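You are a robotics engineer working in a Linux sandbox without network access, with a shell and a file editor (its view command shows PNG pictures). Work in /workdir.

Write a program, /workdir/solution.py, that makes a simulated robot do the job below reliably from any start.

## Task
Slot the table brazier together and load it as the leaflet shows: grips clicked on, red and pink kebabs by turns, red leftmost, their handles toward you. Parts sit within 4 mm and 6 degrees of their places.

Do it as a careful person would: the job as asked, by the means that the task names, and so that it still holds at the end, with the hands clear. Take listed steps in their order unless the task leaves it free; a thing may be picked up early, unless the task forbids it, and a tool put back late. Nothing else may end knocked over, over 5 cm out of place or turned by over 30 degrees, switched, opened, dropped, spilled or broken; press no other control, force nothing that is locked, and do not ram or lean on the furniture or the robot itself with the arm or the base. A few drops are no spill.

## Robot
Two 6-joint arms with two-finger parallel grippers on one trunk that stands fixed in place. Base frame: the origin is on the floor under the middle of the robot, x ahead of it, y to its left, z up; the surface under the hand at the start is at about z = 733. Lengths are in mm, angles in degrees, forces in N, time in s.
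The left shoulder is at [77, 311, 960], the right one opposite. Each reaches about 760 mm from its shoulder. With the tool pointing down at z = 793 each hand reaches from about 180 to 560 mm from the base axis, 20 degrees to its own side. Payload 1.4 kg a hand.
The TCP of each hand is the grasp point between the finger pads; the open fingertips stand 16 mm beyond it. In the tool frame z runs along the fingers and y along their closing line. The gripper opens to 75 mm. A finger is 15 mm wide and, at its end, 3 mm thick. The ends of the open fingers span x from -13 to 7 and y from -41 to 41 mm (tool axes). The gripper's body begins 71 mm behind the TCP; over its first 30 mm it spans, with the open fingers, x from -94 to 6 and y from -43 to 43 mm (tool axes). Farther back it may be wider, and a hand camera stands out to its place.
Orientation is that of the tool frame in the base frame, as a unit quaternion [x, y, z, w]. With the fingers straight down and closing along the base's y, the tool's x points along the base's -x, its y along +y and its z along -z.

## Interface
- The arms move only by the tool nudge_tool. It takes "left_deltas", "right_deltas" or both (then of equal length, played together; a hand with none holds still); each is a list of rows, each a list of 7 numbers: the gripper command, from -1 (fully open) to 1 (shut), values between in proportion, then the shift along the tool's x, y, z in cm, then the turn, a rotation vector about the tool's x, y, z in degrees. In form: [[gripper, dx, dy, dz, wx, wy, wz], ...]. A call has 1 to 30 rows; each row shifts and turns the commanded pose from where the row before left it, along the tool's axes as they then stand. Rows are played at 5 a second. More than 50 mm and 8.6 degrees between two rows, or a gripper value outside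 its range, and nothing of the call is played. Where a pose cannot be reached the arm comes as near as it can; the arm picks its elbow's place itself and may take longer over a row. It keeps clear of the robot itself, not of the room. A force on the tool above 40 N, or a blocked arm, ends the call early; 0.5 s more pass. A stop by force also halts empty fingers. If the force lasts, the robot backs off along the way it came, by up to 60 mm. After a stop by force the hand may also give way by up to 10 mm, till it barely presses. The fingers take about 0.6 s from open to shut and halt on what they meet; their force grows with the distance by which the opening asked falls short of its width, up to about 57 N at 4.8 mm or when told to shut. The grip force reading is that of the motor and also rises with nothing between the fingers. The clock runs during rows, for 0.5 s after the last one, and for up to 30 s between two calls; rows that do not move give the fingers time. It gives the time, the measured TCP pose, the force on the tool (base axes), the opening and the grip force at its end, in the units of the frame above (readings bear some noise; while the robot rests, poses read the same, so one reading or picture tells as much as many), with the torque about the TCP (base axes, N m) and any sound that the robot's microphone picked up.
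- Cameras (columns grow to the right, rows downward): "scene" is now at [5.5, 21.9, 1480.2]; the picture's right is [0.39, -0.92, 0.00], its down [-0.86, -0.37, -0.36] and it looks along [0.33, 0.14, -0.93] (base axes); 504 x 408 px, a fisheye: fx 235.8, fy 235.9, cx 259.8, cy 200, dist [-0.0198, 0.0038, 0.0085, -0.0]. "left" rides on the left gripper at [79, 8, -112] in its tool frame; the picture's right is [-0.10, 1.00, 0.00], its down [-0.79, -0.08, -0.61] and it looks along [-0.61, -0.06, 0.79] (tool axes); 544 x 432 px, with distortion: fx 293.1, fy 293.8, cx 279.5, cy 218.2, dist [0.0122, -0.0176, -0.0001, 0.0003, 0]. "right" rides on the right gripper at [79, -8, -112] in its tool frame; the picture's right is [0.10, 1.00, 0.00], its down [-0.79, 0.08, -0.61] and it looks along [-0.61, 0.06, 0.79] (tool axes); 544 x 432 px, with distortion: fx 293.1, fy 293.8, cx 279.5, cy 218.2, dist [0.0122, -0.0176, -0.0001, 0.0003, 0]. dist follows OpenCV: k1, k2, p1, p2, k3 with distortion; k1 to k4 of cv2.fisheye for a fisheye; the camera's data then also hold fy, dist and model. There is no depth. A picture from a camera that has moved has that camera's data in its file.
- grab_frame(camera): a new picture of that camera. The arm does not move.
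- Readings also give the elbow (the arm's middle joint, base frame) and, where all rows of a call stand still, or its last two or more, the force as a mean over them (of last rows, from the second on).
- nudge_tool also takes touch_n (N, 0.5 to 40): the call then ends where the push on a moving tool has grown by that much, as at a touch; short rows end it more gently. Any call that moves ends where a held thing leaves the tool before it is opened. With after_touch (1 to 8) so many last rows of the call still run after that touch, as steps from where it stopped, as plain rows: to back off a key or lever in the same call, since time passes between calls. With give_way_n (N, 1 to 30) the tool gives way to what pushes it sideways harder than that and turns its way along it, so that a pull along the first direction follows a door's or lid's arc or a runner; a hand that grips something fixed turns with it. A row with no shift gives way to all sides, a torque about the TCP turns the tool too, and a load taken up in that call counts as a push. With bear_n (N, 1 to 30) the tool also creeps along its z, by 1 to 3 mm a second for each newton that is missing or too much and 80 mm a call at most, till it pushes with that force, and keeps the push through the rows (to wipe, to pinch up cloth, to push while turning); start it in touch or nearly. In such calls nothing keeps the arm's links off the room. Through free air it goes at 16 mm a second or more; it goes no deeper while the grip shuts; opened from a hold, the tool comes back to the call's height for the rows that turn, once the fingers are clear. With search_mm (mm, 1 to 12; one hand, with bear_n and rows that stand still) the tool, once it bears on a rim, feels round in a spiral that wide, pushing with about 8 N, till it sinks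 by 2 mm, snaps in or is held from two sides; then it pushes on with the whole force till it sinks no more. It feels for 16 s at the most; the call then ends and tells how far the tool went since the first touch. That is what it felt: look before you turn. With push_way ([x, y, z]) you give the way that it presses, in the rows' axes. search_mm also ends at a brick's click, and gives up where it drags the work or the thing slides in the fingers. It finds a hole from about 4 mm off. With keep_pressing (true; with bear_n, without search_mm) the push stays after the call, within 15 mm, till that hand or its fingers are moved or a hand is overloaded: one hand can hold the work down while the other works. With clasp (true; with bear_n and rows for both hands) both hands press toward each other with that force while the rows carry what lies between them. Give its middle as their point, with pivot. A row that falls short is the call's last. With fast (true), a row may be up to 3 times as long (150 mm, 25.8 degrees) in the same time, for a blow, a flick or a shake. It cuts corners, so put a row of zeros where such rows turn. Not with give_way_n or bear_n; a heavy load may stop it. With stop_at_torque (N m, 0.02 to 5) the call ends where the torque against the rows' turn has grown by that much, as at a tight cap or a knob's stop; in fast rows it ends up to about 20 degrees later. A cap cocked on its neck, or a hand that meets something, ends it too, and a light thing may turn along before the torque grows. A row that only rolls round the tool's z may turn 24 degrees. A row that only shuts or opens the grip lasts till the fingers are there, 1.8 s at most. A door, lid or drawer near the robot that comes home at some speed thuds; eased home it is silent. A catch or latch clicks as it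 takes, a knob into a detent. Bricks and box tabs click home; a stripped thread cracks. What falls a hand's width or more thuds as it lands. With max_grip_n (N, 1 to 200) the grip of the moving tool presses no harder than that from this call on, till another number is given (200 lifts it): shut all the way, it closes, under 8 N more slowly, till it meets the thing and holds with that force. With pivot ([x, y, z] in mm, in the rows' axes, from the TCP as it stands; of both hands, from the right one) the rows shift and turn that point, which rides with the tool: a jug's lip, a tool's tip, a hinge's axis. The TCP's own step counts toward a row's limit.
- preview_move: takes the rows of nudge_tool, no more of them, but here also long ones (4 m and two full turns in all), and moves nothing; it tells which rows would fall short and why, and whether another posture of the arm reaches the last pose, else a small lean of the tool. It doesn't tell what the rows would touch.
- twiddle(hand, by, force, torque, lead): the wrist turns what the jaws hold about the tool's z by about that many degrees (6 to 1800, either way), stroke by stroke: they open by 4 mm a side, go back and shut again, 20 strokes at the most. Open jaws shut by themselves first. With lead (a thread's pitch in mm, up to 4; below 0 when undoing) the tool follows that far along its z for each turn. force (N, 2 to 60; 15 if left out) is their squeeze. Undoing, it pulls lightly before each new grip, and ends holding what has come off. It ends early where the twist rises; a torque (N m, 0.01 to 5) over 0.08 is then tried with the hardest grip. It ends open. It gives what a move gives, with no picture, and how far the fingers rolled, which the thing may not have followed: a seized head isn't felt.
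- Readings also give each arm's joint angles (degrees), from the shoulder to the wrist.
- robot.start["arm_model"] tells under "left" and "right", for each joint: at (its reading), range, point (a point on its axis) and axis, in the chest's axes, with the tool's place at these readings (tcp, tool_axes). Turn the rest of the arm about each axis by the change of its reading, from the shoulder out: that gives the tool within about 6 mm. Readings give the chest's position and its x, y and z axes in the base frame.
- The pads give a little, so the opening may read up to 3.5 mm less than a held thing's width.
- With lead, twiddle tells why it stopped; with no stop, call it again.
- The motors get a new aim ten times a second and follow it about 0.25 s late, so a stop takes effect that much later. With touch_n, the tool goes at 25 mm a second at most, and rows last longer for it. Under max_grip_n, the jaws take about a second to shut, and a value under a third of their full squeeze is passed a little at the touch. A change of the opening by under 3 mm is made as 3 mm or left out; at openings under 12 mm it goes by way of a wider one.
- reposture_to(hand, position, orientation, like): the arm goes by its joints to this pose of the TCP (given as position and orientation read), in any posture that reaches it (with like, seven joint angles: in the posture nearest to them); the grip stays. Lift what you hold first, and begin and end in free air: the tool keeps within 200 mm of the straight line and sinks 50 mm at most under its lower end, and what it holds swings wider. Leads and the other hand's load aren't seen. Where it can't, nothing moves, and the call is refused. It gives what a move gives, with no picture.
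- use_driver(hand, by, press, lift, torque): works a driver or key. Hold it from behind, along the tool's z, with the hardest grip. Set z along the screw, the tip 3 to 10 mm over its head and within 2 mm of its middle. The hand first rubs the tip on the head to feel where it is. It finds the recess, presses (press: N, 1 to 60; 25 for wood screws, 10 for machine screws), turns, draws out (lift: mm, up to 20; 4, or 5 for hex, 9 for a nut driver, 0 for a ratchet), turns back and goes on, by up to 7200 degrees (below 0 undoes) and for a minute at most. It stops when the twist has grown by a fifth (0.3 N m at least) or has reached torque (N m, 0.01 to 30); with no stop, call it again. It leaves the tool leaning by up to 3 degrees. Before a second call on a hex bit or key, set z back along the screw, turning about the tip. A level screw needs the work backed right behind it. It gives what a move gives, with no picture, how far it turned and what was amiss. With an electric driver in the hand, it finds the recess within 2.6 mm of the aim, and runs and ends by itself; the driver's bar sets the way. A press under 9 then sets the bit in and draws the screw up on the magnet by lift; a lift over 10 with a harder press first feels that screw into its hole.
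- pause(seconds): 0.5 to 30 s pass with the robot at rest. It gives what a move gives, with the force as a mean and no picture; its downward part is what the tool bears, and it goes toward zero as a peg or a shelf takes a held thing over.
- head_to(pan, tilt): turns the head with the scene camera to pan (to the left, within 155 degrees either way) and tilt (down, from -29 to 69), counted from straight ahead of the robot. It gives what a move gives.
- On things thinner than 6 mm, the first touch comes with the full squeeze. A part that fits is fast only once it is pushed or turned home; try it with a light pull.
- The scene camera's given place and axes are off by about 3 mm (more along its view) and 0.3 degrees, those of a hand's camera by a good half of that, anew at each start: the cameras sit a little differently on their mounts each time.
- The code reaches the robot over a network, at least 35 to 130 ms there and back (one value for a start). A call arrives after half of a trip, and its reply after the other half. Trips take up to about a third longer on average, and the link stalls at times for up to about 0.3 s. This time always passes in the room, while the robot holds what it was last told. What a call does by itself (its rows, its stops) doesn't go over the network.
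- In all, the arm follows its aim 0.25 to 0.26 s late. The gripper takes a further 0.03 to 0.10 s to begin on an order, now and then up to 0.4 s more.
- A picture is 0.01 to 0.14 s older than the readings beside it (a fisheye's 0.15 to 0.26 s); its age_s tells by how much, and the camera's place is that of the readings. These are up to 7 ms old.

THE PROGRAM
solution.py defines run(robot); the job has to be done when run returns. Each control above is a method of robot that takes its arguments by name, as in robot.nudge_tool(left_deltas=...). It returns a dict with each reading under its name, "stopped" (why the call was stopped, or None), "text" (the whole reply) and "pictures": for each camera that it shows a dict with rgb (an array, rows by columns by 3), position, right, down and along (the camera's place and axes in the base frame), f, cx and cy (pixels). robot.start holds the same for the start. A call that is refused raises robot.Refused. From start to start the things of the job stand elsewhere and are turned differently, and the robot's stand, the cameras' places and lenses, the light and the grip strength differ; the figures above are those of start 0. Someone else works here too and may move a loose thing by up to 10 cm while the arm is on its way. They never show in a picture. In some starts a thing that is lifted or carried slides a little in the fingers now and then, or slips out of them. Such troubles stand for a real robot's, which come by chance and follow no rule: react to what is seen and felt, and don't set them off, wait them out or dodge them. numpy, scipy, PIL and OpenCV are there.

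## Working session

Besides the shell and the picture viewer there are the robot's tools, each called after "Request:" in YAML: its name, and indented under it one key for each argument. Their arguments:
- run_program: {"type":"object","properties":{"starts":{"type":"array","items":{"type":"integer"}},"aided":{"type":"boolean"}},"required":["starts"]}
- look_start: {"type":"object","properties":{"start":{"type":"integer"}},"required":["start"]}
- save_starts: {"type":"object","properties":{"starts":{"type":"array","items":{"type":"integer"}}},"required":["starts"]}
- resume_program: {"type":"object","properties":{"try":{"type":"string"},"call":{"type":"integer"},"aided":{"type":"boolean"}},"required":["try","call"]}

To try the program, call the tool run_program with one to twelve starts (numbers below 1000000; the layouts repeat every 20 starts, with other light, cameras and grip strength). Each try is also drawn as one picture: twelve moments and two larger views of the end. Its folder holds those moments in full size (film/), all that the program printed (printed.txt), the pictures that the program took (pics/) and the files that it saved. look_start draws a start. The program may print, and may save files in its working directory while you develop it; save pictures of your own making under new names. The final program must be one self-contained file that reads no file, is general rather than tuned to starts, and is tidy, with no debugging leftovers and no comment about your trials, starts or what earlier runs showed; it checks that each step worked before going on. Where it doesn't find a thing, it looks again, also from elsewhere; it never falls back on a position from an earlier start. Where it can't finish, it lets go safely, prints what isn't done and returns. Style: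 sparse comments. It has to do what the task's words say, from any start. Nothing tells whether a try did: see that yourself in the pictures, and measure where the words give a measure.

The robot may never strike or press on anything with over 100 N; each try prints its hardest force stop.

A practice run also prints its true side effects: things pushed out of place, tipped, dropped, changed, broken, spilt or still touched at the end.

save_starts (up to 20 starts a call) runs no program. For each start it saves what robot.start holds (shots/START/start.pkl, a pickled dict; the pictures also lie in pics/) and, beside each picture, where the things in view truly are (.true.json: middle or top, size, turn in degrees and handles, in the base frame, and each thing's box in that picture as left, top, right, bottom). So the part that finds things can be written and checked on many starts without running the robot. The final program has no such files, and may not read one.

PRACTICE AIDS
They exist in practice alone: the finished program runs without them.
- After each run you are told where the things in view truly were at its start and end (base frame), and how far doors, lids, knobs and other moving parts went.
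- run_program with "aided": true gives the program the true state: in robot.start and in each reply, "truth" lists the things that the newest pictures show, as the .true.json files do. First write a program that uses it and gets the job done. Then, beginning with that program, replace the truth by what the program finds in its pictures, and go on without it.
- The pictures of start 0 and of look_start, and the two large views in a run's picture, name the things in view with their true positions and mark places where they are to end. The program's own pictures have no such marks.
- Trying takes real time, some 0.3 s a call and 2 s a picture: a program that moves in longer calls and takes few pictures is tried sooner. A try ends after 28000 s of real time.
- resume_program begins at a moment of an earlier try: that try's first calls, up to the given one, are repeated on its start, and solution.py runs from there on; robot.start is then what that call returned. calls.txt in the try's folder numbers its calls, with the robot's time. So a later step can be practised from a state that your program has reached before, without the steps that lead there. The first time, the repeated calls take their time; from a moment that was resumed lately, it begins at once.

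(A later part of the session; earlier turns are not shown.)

View /workdir/v/o.png

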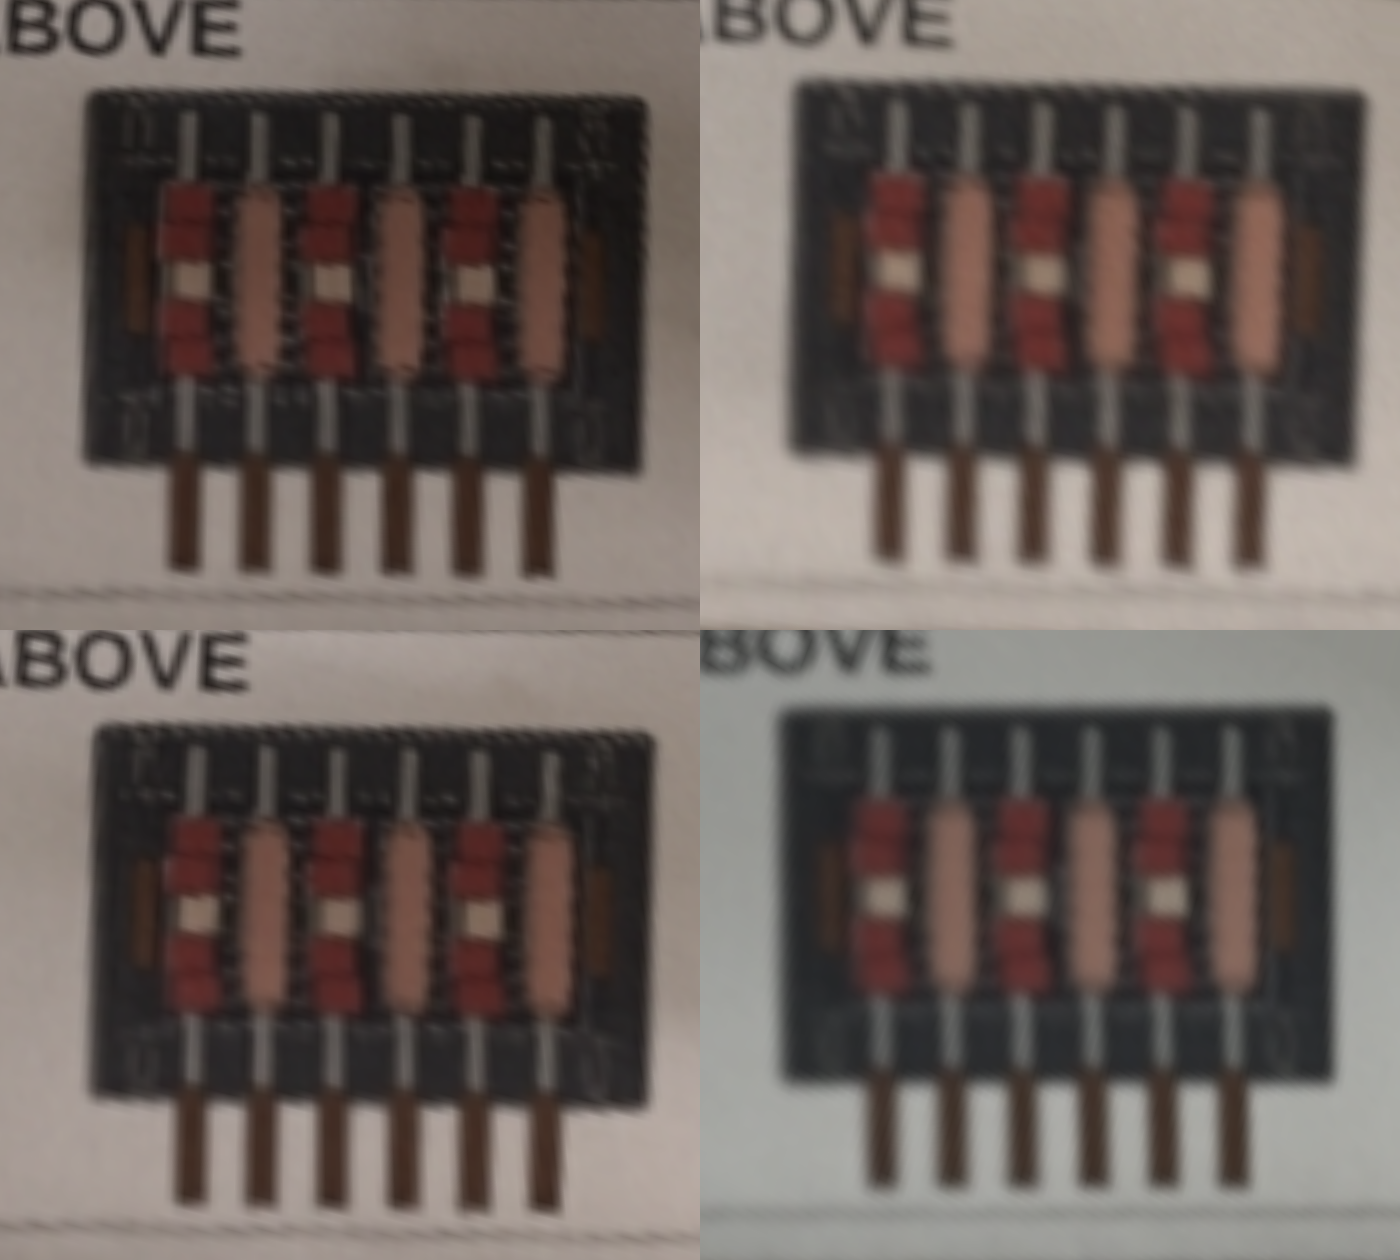

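```bash
cd /workdir/dev; grep -n "def circle" -A4 ../src/*.py; grep -n "def rounded" -A8 ../src/*.py; sed -n 75,100p ../src/b_shapes.py; sed -n 10,60p ../src/e_search.py; sed -n 115,163p ../src/e_search.py; cat ed.py
```

```text
../src/b_shapes.py:94:def circle(r, n, x=0.0, y=0.0, phase=0.0):
../src/b_shapes.py-95-    t = (phase + np.arange(n) * 360 / n) * DEG
../src/b_shapes.py-96-    return np.c_[x + r * np.cos(t), y + r * np.sin(t)]
../src/b_shapes.py-97-
../src/b_shapes.py-98-
../src/b_shapes.py:89:def rounded(x, y, r, n=4):
../src/b_shapes.py-90-    quarter = [(x - r + r * np.cos(t * DEG), y - r + r * np.sin(t * DEG)) for t in np.linspace(0, 90, n)]
../src/b_shapes.py-91-    return mirrored([(a, -b) for a, b in quarter[::-1]] + quarter)
../src/b_shapes.py-92-
../src/b_shapes.py-93-
../src/b_shapes.py-94-def circle(r, n, x=0.0, y=0.0, phase=0.0):
../src/b_shapes.py-95-    t = (phase + np.arange(n) * 360 / n) * DEG
../src/b_shapes.py-96-    return np.c_[x + r * np.cos(t), y + r * np.sin(t)]
../src/b_shapes.py-97-
    for i, j in sorted(pairs):
        faces = (np.abs(points[[i, j]] @ planes[:, :3].T + planes[:, 3]) < 0.05).all(0).sum()
        n = int(norm(points[i] - points[j]) / (spacing if faces > 1 else 2 * spacing))
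        skin.append(np.linspace(points[i], points[j], n + 2)[1:-1])
    skin = np.vstack(skin)
    extra = skin[len(points):]
    extra = extra[np.unique((extra / (0.6 * spacing)).round(), axis=0, return_index=True)[1]]
    return planes, np.vstack([points, extra])


def mirrored(half):
    return half + [(-x, z) for x, z in half[::-1]]


def rounded(x, y, r, n=4):
    quarter = [(x - r + r * np.cos(t * DEG), y - r + r * np.sin(t * DEG)) for t in np.linspace(0, 90, n)]
    return mirrored([(a, -b) for a, b in quarter[::-1]] + quarter)


def circle(r, n, x=0.0, y=0.0, phase=0.0):
    t = (phase + np.arange(n) * 360 / n) * DEG
    return np.c_[x + r * np.cos(t), y + r * np.sin(t)]


FLOOR, END_X, SIDE_Y, LEDGE, TAB_TOP, SIDE_RISE, NOTCH = 9.0, 122.0, 65.0, 35.0, 125.0, 30.0, 67.0
NOTCHES, HOLES = (-95, -57, -19, 19, 57, 95), np.array([(x, 0, 28) for x in range(-90, 91, 30)])
               side_plate=[DARK, BARS, BRASS, BROWN, WHITE],
               **dict.fromkeys(("base", "grate", "end_plate", "briquette"), [DARK, BARS, BRASS]))
TILTS = dict(grip=(0, 90), end_plate=(0, 92, 99), side_plate=(90,))
FLIPS = dict(end_plate=95, side_plate=75)
RAISED = dict(red_kebab=5, pink_kebab=5, base=4, racked_sides=RACK_FLOOR)


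def slab(xs, ys, zs, colour):
    return np.array(list(itertools.product(xs, ys, zs)), float), colour


OUTLINES = {kind: [solid for solid in shape.solids if solid[1] != ANY] for kind, shape in SHAPES.items()}
OUTLINES.update(leaflet=OUTLINES["leaflet"][:1], grate=[slab((-114, 114), (-59, 59), (0, 4), BARS)],
                side_plate=[slab((-140, 140), (-1.5, 1.5), (0, 72), BRASS)],
                racked_sides=[slab((-140, 140), (y - 1.5, y + 1.5), (0, 72), BRASS) for y in (0, RACK_PITCH)])


def square(size):
    return np.ones((size, size), np.uint8)


def ramp(value, low, high):
    return np.clip((value - low) / (high - low), 0, 1)


def table_spots(front, height):
    return np.column_stack(grid(np.arange(front, 840, 5.0), np.arange(-550, 590, 5.0), height))


def paint(mask, view, points):
    uv = view.project(points[points[:, 2] > 15])
    if len(uv) > 2:
        cv2.fillConvexPoly(mask, cv2.convexHull(np.clip(uv, -2000, 2000).round().astype(np.int32)), 1)


def silhouette(belief, view, camera, names, grow):
    mask = np.zeros(view.size[::-1], np.uint8)
    for name in names:
        T, s = inv(camera) @ belief.pose(name), belief.shape(name)
        for _, skin in s.hulls[:s.body if name == view.camera else None]:
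            paint(mask, view, carry(T, skin))
    return cv2.dilate(mask, square(2 * grow + 1))


class Snapshot:
    """A picture sorted by colour, with the place that it was taken from."""

    def __init__(self, belief, view):
        self.view, self.pose, self.joints = view, belief.pose(view.key), dict(belief.joints)
        self.hidden = self.mask(belief, HANDS, 4)
        self.paint(self.hidden, np.column_stack(grid((0, DECK[0]), np.linspace(-DECK[1], DECK[1], 9), DECK[2])))
        return out


@functools.lru_cache
def faces(kind, count):
    """Points spread evenly over a thing's faces, with the outward area and the colour that each stands for."""
    triangles = [(points[simplex], plane[:3], colour) for points, colour in OUTLINES[kind]
                 for convex in [ConvexHull(points)] for simplex, plane in zip(convex.simplices, convex.equations)]
    corners, normals, colours = map(np.array, zip(*triangles))
    areas = np.cumsum(norm(np.cross(corners[:, 1] - corners[:, 0], corners[:, 2] - corners[:, 0])) / 2)
    k = np.searchsorted(areas, (np.arange(count) + 0.5) / count * areas[-1])
    shares = np.diff(np.sort(np.outer(np.arange(count), (0.7549, 0.5698)) % 1), prepend=0, append=1)
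    return np.einsum("ni,nij->nj", shares, corners[k]), normals[k] * areas[-1] / count, colours[k]


def coverage(shots, kind, poses, count, size=1.0):
    """Area of the thing that lies on its colours less the area that does not, and the whole area, over all views."""
    points, areas, colours = faces(kind, count)
    middle = points.mean(0)
    X = carry(poses, middle + size * (points - middle)).astype(np.float32)
    score = whole = 0
    for shot, evidence in shots:
        facing = np.maximum(unit(carry(inv(poses), shot.pose[None, :3, 3])[:, 0] - middle) @ areas.T, 0) * size ** 2
        score, whole = score + (facing * shot.lookup(evidence, X, channel=colours)).sum(1), whole + facing.sum(1)
    return score, whole


def outline_match(shots, kind, poses, reach):
    """Length of the thing's outline that lies on edges of the pictures, with the thing's colour inside."""
    s, total = SHAPES[kind].samples.astype(np.float32), 0
    s, poses = s[::len(s) // 150 + 1], poses.astype(np.float32)
    for shot, evidence in shots:
        rays = unit(carry(inv(poses), shot.pose[None, :3, 3])[:, 0] - SHAPES[kind].middle).astype(np.float32)
        a, b = rays @ s[:, 6:9].T, rays @ s[:, 9:12].T
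        k, i = np.nonzero((a > 0) != (b > 0))
        out = np.abs(b[k, i, None]) * s[i, 6:9] + np.abs(a[k, i, None]) * s[i, 9:12]
        inner, outer = (np.einsum("nij,nj->ni", poses[k, :3, :3], s[i, :3] + side * unit(out)) + poses[k, :3, 3]
                        for side in (-reach, reach))
        step = np.tanh(norm(shot.lookup(shot.smooth, outer) - shot.lookup(shot.smooth, inner)) / 0.3)
        own = shot.lookup(evidence, inner, channel=s[i, 15].astype(int)) > 0
        total = total + np.bincount(k, step * own * s[i, 14] * norm(np.cross(rays[k], s[i, 3:6])), len(poses))
    return total


def outline(kind):
    """The corners of a thing's coloured parts, and their middle."""
    corners = np.vstack([points for points, _ in OUTLINES[kind]])
    return corners, (corners.min(0) + corners.max(0)) / 2

import glob
def sub(f,a,b,n=1):
    f=glob.glob(f'/workdir/src/{f}_*.py')[0] if len(f)==1 else f
    s=open(f).read(); assert a in s,(f,a); open(f,'w').write(s.replace(a,b,n))
def between(f,a,b,new):
    "replaces from the start of a up to (not including) b"
    f=glob.glob(f'/workdir/src/{f}_*.py')[0] if len(f)==1 else f
    s=open(f).read(); i=s.index(a); j=s.index(b,i) if b else len(s); open(f,'w').write(s[:i]+new+s[j:])
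```

```bash
cd /workdir; wc -l src/*; cat src/b_shapes.py
```

```text
      0 src/__pycache__
    165 src/a_geometry.py
    250 src/b_shapes.py
    189 src/c_belief.py
    253 src/d_vision.py
    436 src/e_search.py
    297 src/f_motion.py
    291 src/g_looking.py
    200 src/h_grasps.py
    300 src/i_handling.py
    508 src/j_job.py
   2889 total
from a_geometry import *  # DEV


# ---------------------------------------------------------------- shapes

# Log brightness, log red/green and log green/blue, relative to the table top.
WOOD, DARK, BROWN, RED, PINK, WHITE, ANY = range(7)
COLOURS = np.array([[0, 0, 0], [-0.8, -0.18, -0.33], [-0.4, 0.11, -0.04], [-0.45, 0.5, -0.3], [0.15, 0.05, -0.26],
                    [0.12, -0.18, -0.27], [0, 0, 0]])
UPRIGHT = turn("x", 90)
LENGTHWISE = frame((0, 1, 0), (0, 0, 1), (1, 0, 0))


class Shape:
    """Convex solids, for collisions and hiding, and the edges that a camera can see."""

    def __init__(self):
        self.solids, self.lines, self.slack = [], [], 0.35

    def solid(self, points, colour):
        self.solids.append((np.asarray(points, float), colour))

    def block(self, xs, ys, zs, colour, edges=False):
        self.solid(list(itertools.product(xs, ys, zs)), colour)
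        if edges:
            self.prism([(xs[0], ys[0]), (xs[1], ys[0]), (xs[1], ys[1]), (xs[0], ys[1])], zs, colour)

    def line(self, a, b, normals, colour, widths=(99, 99)):
        self.lines.append((np.array(a, float), np.array(b, float), unit(normals), widths, colour, self.slack))

    def prism(self, outline, span, colour, at=np.eye(4), solid=False, ends=(0, 1), face=99, creases=True):
        """Edges of an outline, drawn out along z of `at`. The material lies to the left of the outline."""
        a = np.array(outline, float)
        loops = [carry(at, np.c_[a, np.full(len(a), z)]) for z in span]
        step = np.roll(loops[0], -1, 0) - loops[0]
        axis, depth = at[:3, 2], span[1] - span[0]
        out = unit(np.cross(step, axis))
        for i in range(len(a)):
            for end in ends:
                self.line(loops[end][i], loops[end][i] + step[i], (out[i], axis * (2 * end - 1)), colour,
                          (depth, face))
            if depth > 6:
                self.line(loops[0][i], loops[1][i], (out[i - 1], out[i]), colour,
                          norm(step[[i - 1, i]]) * creases)
        if solid:
            self.solid(np.vstack(loops), colour)

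    def finish(self, spacing=12.0):
        self.hulls = [hull(points.tobytes(), spacing) for points, _ in self.solids]
        self.planes = np.vstack([planes for planes, _ in self.hulls])
        self.counts = np.array([len(planes) for planes, _ in self.hulls])
        self.colours = np.array([colour for _, colour in self.solids])
        self.skin = np.vstack([skin for _, skin in self.hulls])
        self.corners = np.vstack([points for points, _ in self.solids])
        self.middle = (self.corners.min(0) + self.corners.max(0)) / 2
        self.radius = norm(self.corners - self.middle).max()
        rows = []
        for k, (a, b, normals, widths, colour, slack) in enumerate(self.lines):
            length = norm(b - a)
            n = int(np.clip(length / 3, 1, 6 + length / 10))
            rows += [np.r_[a + (b - a) * (i + 0.75) / (n + 0.5), (b - a) / length, normals.ravel(), widths,
                           length / n, colour, k + slack / 10] for i in range(n)]
        self.samples = np.array(rows).reshape(-1, 17)
        return self


@functools.lru_cache(maxsize=4000)
def hull(raw, spacing):
    """Face planes of a convex solid, and points spread over its edges and faces."""
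    points = np.frombuffer(raw).reshape(-1, 3)
    convex = ConvexHull(points)
    planes = convex.equations[np.unique(convex.equations.round(3), axis=0, return_index=True)[1]]
    skin = [points]
    pairs = {tuple(sorted(pair)) for face in convex.simplices for pair in itertools.combinations(face, 2)}
    for i, j in sorted(pairs):
        faces = (np.abs(points[[i, j]] @ planes[:, :3].T + planes[:, 3]) < 0.05).all(0).sum()
        n = int(norm(points[i] - points[j]) / (spacing if faces > 1 else 2 * spacing))
        skin.append(np.linspace(points[i], points[j], n + 2)[1:-1])
    skin = np.vstack(skin)
    extra = skin[len(points):]
    extra = extra[np.unique((extra / (0.6 * spacing)).round(), axis=0, return_index=True)[1]]
    return planes, np.vstack([points, extra])


def mirrored(half):
    return half + [(-x, z) for x, z in half[::-1]]


def rounded(x, y, r, n=4):
    quarter = [(x - r + r * np.cos(t * DEG), y - r + r * np.sin(t * DEG)) for t in np.linspace(0, 90, n)]
    return mirrored([(a, -b) for a, b in quarter[::-1]] + quarter)


def circle(r, n, x=0.0, y=0.0, phase=0.0):
    t = (phase + np.arange(n) * 360 / n) * DEG
    return np.c_[x + r * np.cos(t), y + r * np.sin(t)]


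FLOOR, END_X, SIDE_Y, LEDGE, TAB_TOP, SIDE_RISE, NOTCH = 9.0, 122.0, 65.0, 35.0, 125.0, 30.0, 67.0
NOTCHES, HOLES = (-95, -57, -19, 19, 57, 95), np.array([(x, 0, 28) for x in range(-90, 91, 30)])


def base_shape():
    s = Shape()
    s.block((-148, 148), (-100.5, 100.5), (4, FLOOR), DARK)
    s.prism(rounded(150, 102.5, 10), (12, 17.3), DARK, ends=(1,), face=0)
    for a in (1, -1):
        s.block((-144, 144), sorted((a * 98.5, a * 102.5)), (5.5, 17.3), DARK)
        s.block(sorted((a * 146, a * 150)), (-96, 96), (5.5, 17.3), DARK)
        for b in (1, -1):
            x0, x1 = a * END_X - 8, a * END_X + 8
            s.block((x0, x1), sorted((b * 70, b * 97)), (FLOOR, 29), ANY)
            for x, out in ((x0, -1), (x1, 1)):
                s.line((x, b * 70, 29), (x, b * 97, 29), ((out, 0, 0), UP), ANY, (25, 4))
            s.line((x0, b * 97, 29), (x1, b * 97, 29), ((0, b, 0), UP), ANY, (25, 4))
    s.slack = 1.3
    s.prism(rounded(150, 102.5, 10), (10, 15), DARK, ends=(0,))
    return s.finish(20)


def end_plate_shape():
    s = Shape()
    s.prism(mirrored([(90, 0), (90, 91), (86, 95), (70, 95), (67, 92), (67, 60), (63, 60), (63, 92), (60, 95),
                      (15, 95), (15, 121), (11, TAB_TOP)]), (-1.5, 1.5), DARK, UPRIGHT)
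    for xs, zs in [((-90, 90), (0, 60)), ((-63, 63), (60, 95)), ((67, 90), (60, 95)), ((-90, -67), (60, 95)),
                   ((-15, 15), (95, TAB_TOP))]:
        s.block(xs, (-1.5, 1.5), zs, DARK)
    s.block((-45, 45), (-16, 16), (LEDGE - 4, LEDGE), DARK, edges=True)
    return s.finish()


def side_plate_shape():
    s = Shape()
    half = [(117, 0), (120, 3), (120, 30), (124, 30), (124, 3), (127, 0), (140, 0), (140, 71), (136, 75)]
    for x in NOTCHES[:2:-1]:
        half += [(x + 9, 75), (x + 6, NOTCH), (x - 6, NOTCH), (x - 9, 75)]
    s.prism(mirrored(half), (-1.5, 1.5), ANY, UPRIGHT)
    for x, _, z in HOLES:
        s.prism(circle(4.5, 8, x, z)[::-1], (-1.5, 1.5), ANY, UPRIGHT)
    for xs, zs in [((-120, 120), (0, 30)), ((124, 140), (0, 30)), ((-140, -124), (0, 30)), ((-140, 140), (30, NOTCH))]:
        s.block(xs, (-1.5, 1.5), zs, ANY)
    for a, b in zip((-148,) + NOTCHES, NOTCHES + (148,)):
        s.block((a + 8, b - 8), (-1.5, 1.5), (NOTCH, 75), ANY)
    return s.finish()


def grate_shape():
    s = Shape()
    s.prism(mirrored([(113.7, -58.4), (113.7, 58.4)]), (0, 3), DARK, face=7)
    bars = np.linspace(-55.3, 55.3, 9)
    for y in bars:
        s.block((-114, 114), (y - 3, y + 3), (0, 3), DARK)
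    for x in (-110, 0, 110):
        s.block((x - 3.7, x + 3.7), (-58.4, 58.4), (0, 3), DARK)
    for a in (1, -1):
        x0, x1 = sorted((a * 3.5, a * 106.2))
        for y0, y1 in zip(bars[:-1] + 3, bars[1:] - 3):
            s.prism([(x0, y0), (x0, y1), (x1, y1), (x1, y0)], (0, 3), DARK, face=7)
        for y in (-22.5, 22.5):
            s.block(sorted((a * 36, a * 97)), (y - 3, y + 3), (3, 12), DARK)
    s.block((-2.2, 2.2), (-13.5, 13.5), (3, 31.5), DARK, edges=True)
    return s.finish(20)


def briquette_shape():
    s = Shape()
    s.prism(circle(18, 6), (-43, 43), DARK, LENGTHWISE, solid=True)
    return s.finish()


def grip_shape():
    s = Shape()
    s.prism(mirrored([(29.6, 0.4), (29.6, 25.6)]), (-6.1, 6.1), BROWN, UPRIGHT, solid=True)
    return s.finish(8)


def kebab_shape(meat, radius, roll=np.eye(4)):
    s = Shape()
    s.slack = 0.55
    s.prism(rounded(7.3, 6.1, 2.5, 3), (-159.3, -96), BROWN, roll @ LENGTHWISE, solid=True, face=0, creases=False)
    for a, b in ((-96, -48), (48, 89.5)):
        s.prism([(a, -4.6), (b, -4.6), (b, 4.6), (a, 4.6)], (-1, 1), ANY, roll, solid=True)
    s.slack = 1.3
    s.prism(circle(radius, 10), (-52, 52), meat, LENGTHWISE, solid=True, ends=(), face=0, creases=False)
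    return s.finish()


def tray_shape():
    s = Shape()
    s.block((-142, 142), (-149, 149), (0, 4), WHITE)
    s.slack = 1.2
    s.prism(rounded(144, 151, 14), (3, 10), WHITE, face=0)
    for a in (1, -1):
        s.block((-138, 138), sorted((a * 147, a * 151)), (0, 11), WHITE)
        s.block(sorted((a * 140, a * 144)), (-145, 145), (0, 11), WHITE)
    return s.finish(30)


RACK_PITCH, RACK_FLOOR = 55.0, 6.0


def rack_shape():
    s = Shape()
    for x in (-40, 40):
        s.block((x - 9, x + 9), (-28, 3 * RACK_PITCH + 28), (0, RACK_FLOOR), ANY)
        for k in range(4):
            s.block((x - 9, x + 9), (k * RACK_PITCH - 11, k * RACK_PITCH + 11), (RACK_FLOOR, 22), ANY)
    return s.finish(30)


def leaflet_shape():
    s = Shape()
    s.prism(mirrored([(210, 0), (210, 306)]), (-5, 0), WHITE, turn("x", 59), solid=True, ends=(1,))
    s.solid([(x, y, z) for x in (-210, 210) for y, z in ((5, 0), (160, 0), (160, 250))], WHITE)
    return s.finish(60)


SHAPES = dict(base=base_shape(), end_plate=end_plate_shape(), side_plate=side_plate_shape(), grate=grate_shape(),
              briquette=briquette_shape(), grip=grip_shape(), red_kebab=kebab_shape(RED, 14.4),
              pink_kebab=kebab_shape(PINK, 11.9), tray=tray_shape(), rack=rack_shape(), leaflet=leaflet_shape())
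# A skewer that has fallen may lie with its blade on edge.
ON_EDGE = dict(red_kebab=kebab_shape(RED, 14.4, UPRIGHT), pink_kebab=kebab_shape(PINK, 11.9, UPRIGHT))

# Corners of the finger on the +y side, with its pad at y = 0.
FINGER_OUTER = np.array([[6.4, 2.2, 16], [6.2, 6.9, -9.7], [7.3, 18.5, -41.5], [7.8, 22.1, -51.7]])
FINGER_BACK = np.array([[-5.2, 0, 15.8], [-17.6, 0, 1.6], [-33.4, 1.2, -14.5]])


@functools.lru_cache(maxsize=200)
def hand_shape(hand, opening):
    s = Shape()
    for a in (1, -1):
        def moved(points):
            return (np.array(points, float) + (0, opening / 2, 0)) * (1, a, 1)
        s.solid(moved([(x, y, z) for z, thick, back in ((16, 3, -5.5), (-10, 6.5, -33))
                       for x in (6.5, back) for y in (0, thick)]), DARK)
        s.solid(moved([(x, y, z) for z, thick, back in ((-10, 6.5, -33), (-53, 23, -80))
                       for x in (6.5, back) for y in (0, thick)]), DARK)
        s.solid(moved(list(itertools.product((-94, 6.5), (-35 if a == SIDE[hand] else 2, 23), (-70, -53)))), DARK)
        for p, q in zip(FINGER_OUTER, FINGER_OUTER[1:]):
            s.line(*moved([p, q]), ((1, 0, 0), (0, a, 0.2)), DARK)
        for p, q in zip(FINGER_BACK, FINGER_BACK[1:]):
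            s.line(*moved([p, q]), ((0, -a, 0), (-0.7, 0, 0.7)), DARK)
    s.block((-94, 10), (-43, 43), (-82, -68), DARK)
    s.block((-94, -73), (-20, 20), (-103, -82), DARK)
    s.solid([(x, y, z) for x, y in circle(31, 8, -44) for z in (-195, -82)], DARK)
    s.body = len(s.solids)
    s.block((73, 99), (8 * SIDE[hand] - 13, 8 * SIDE[hand] + 13), (-132, -106), DARK)
    s.block((-15, 73), (-8, 8), (-145, -125), DARK)
    return s.finish(10)wc: src/__pycache__: Is a directory
```

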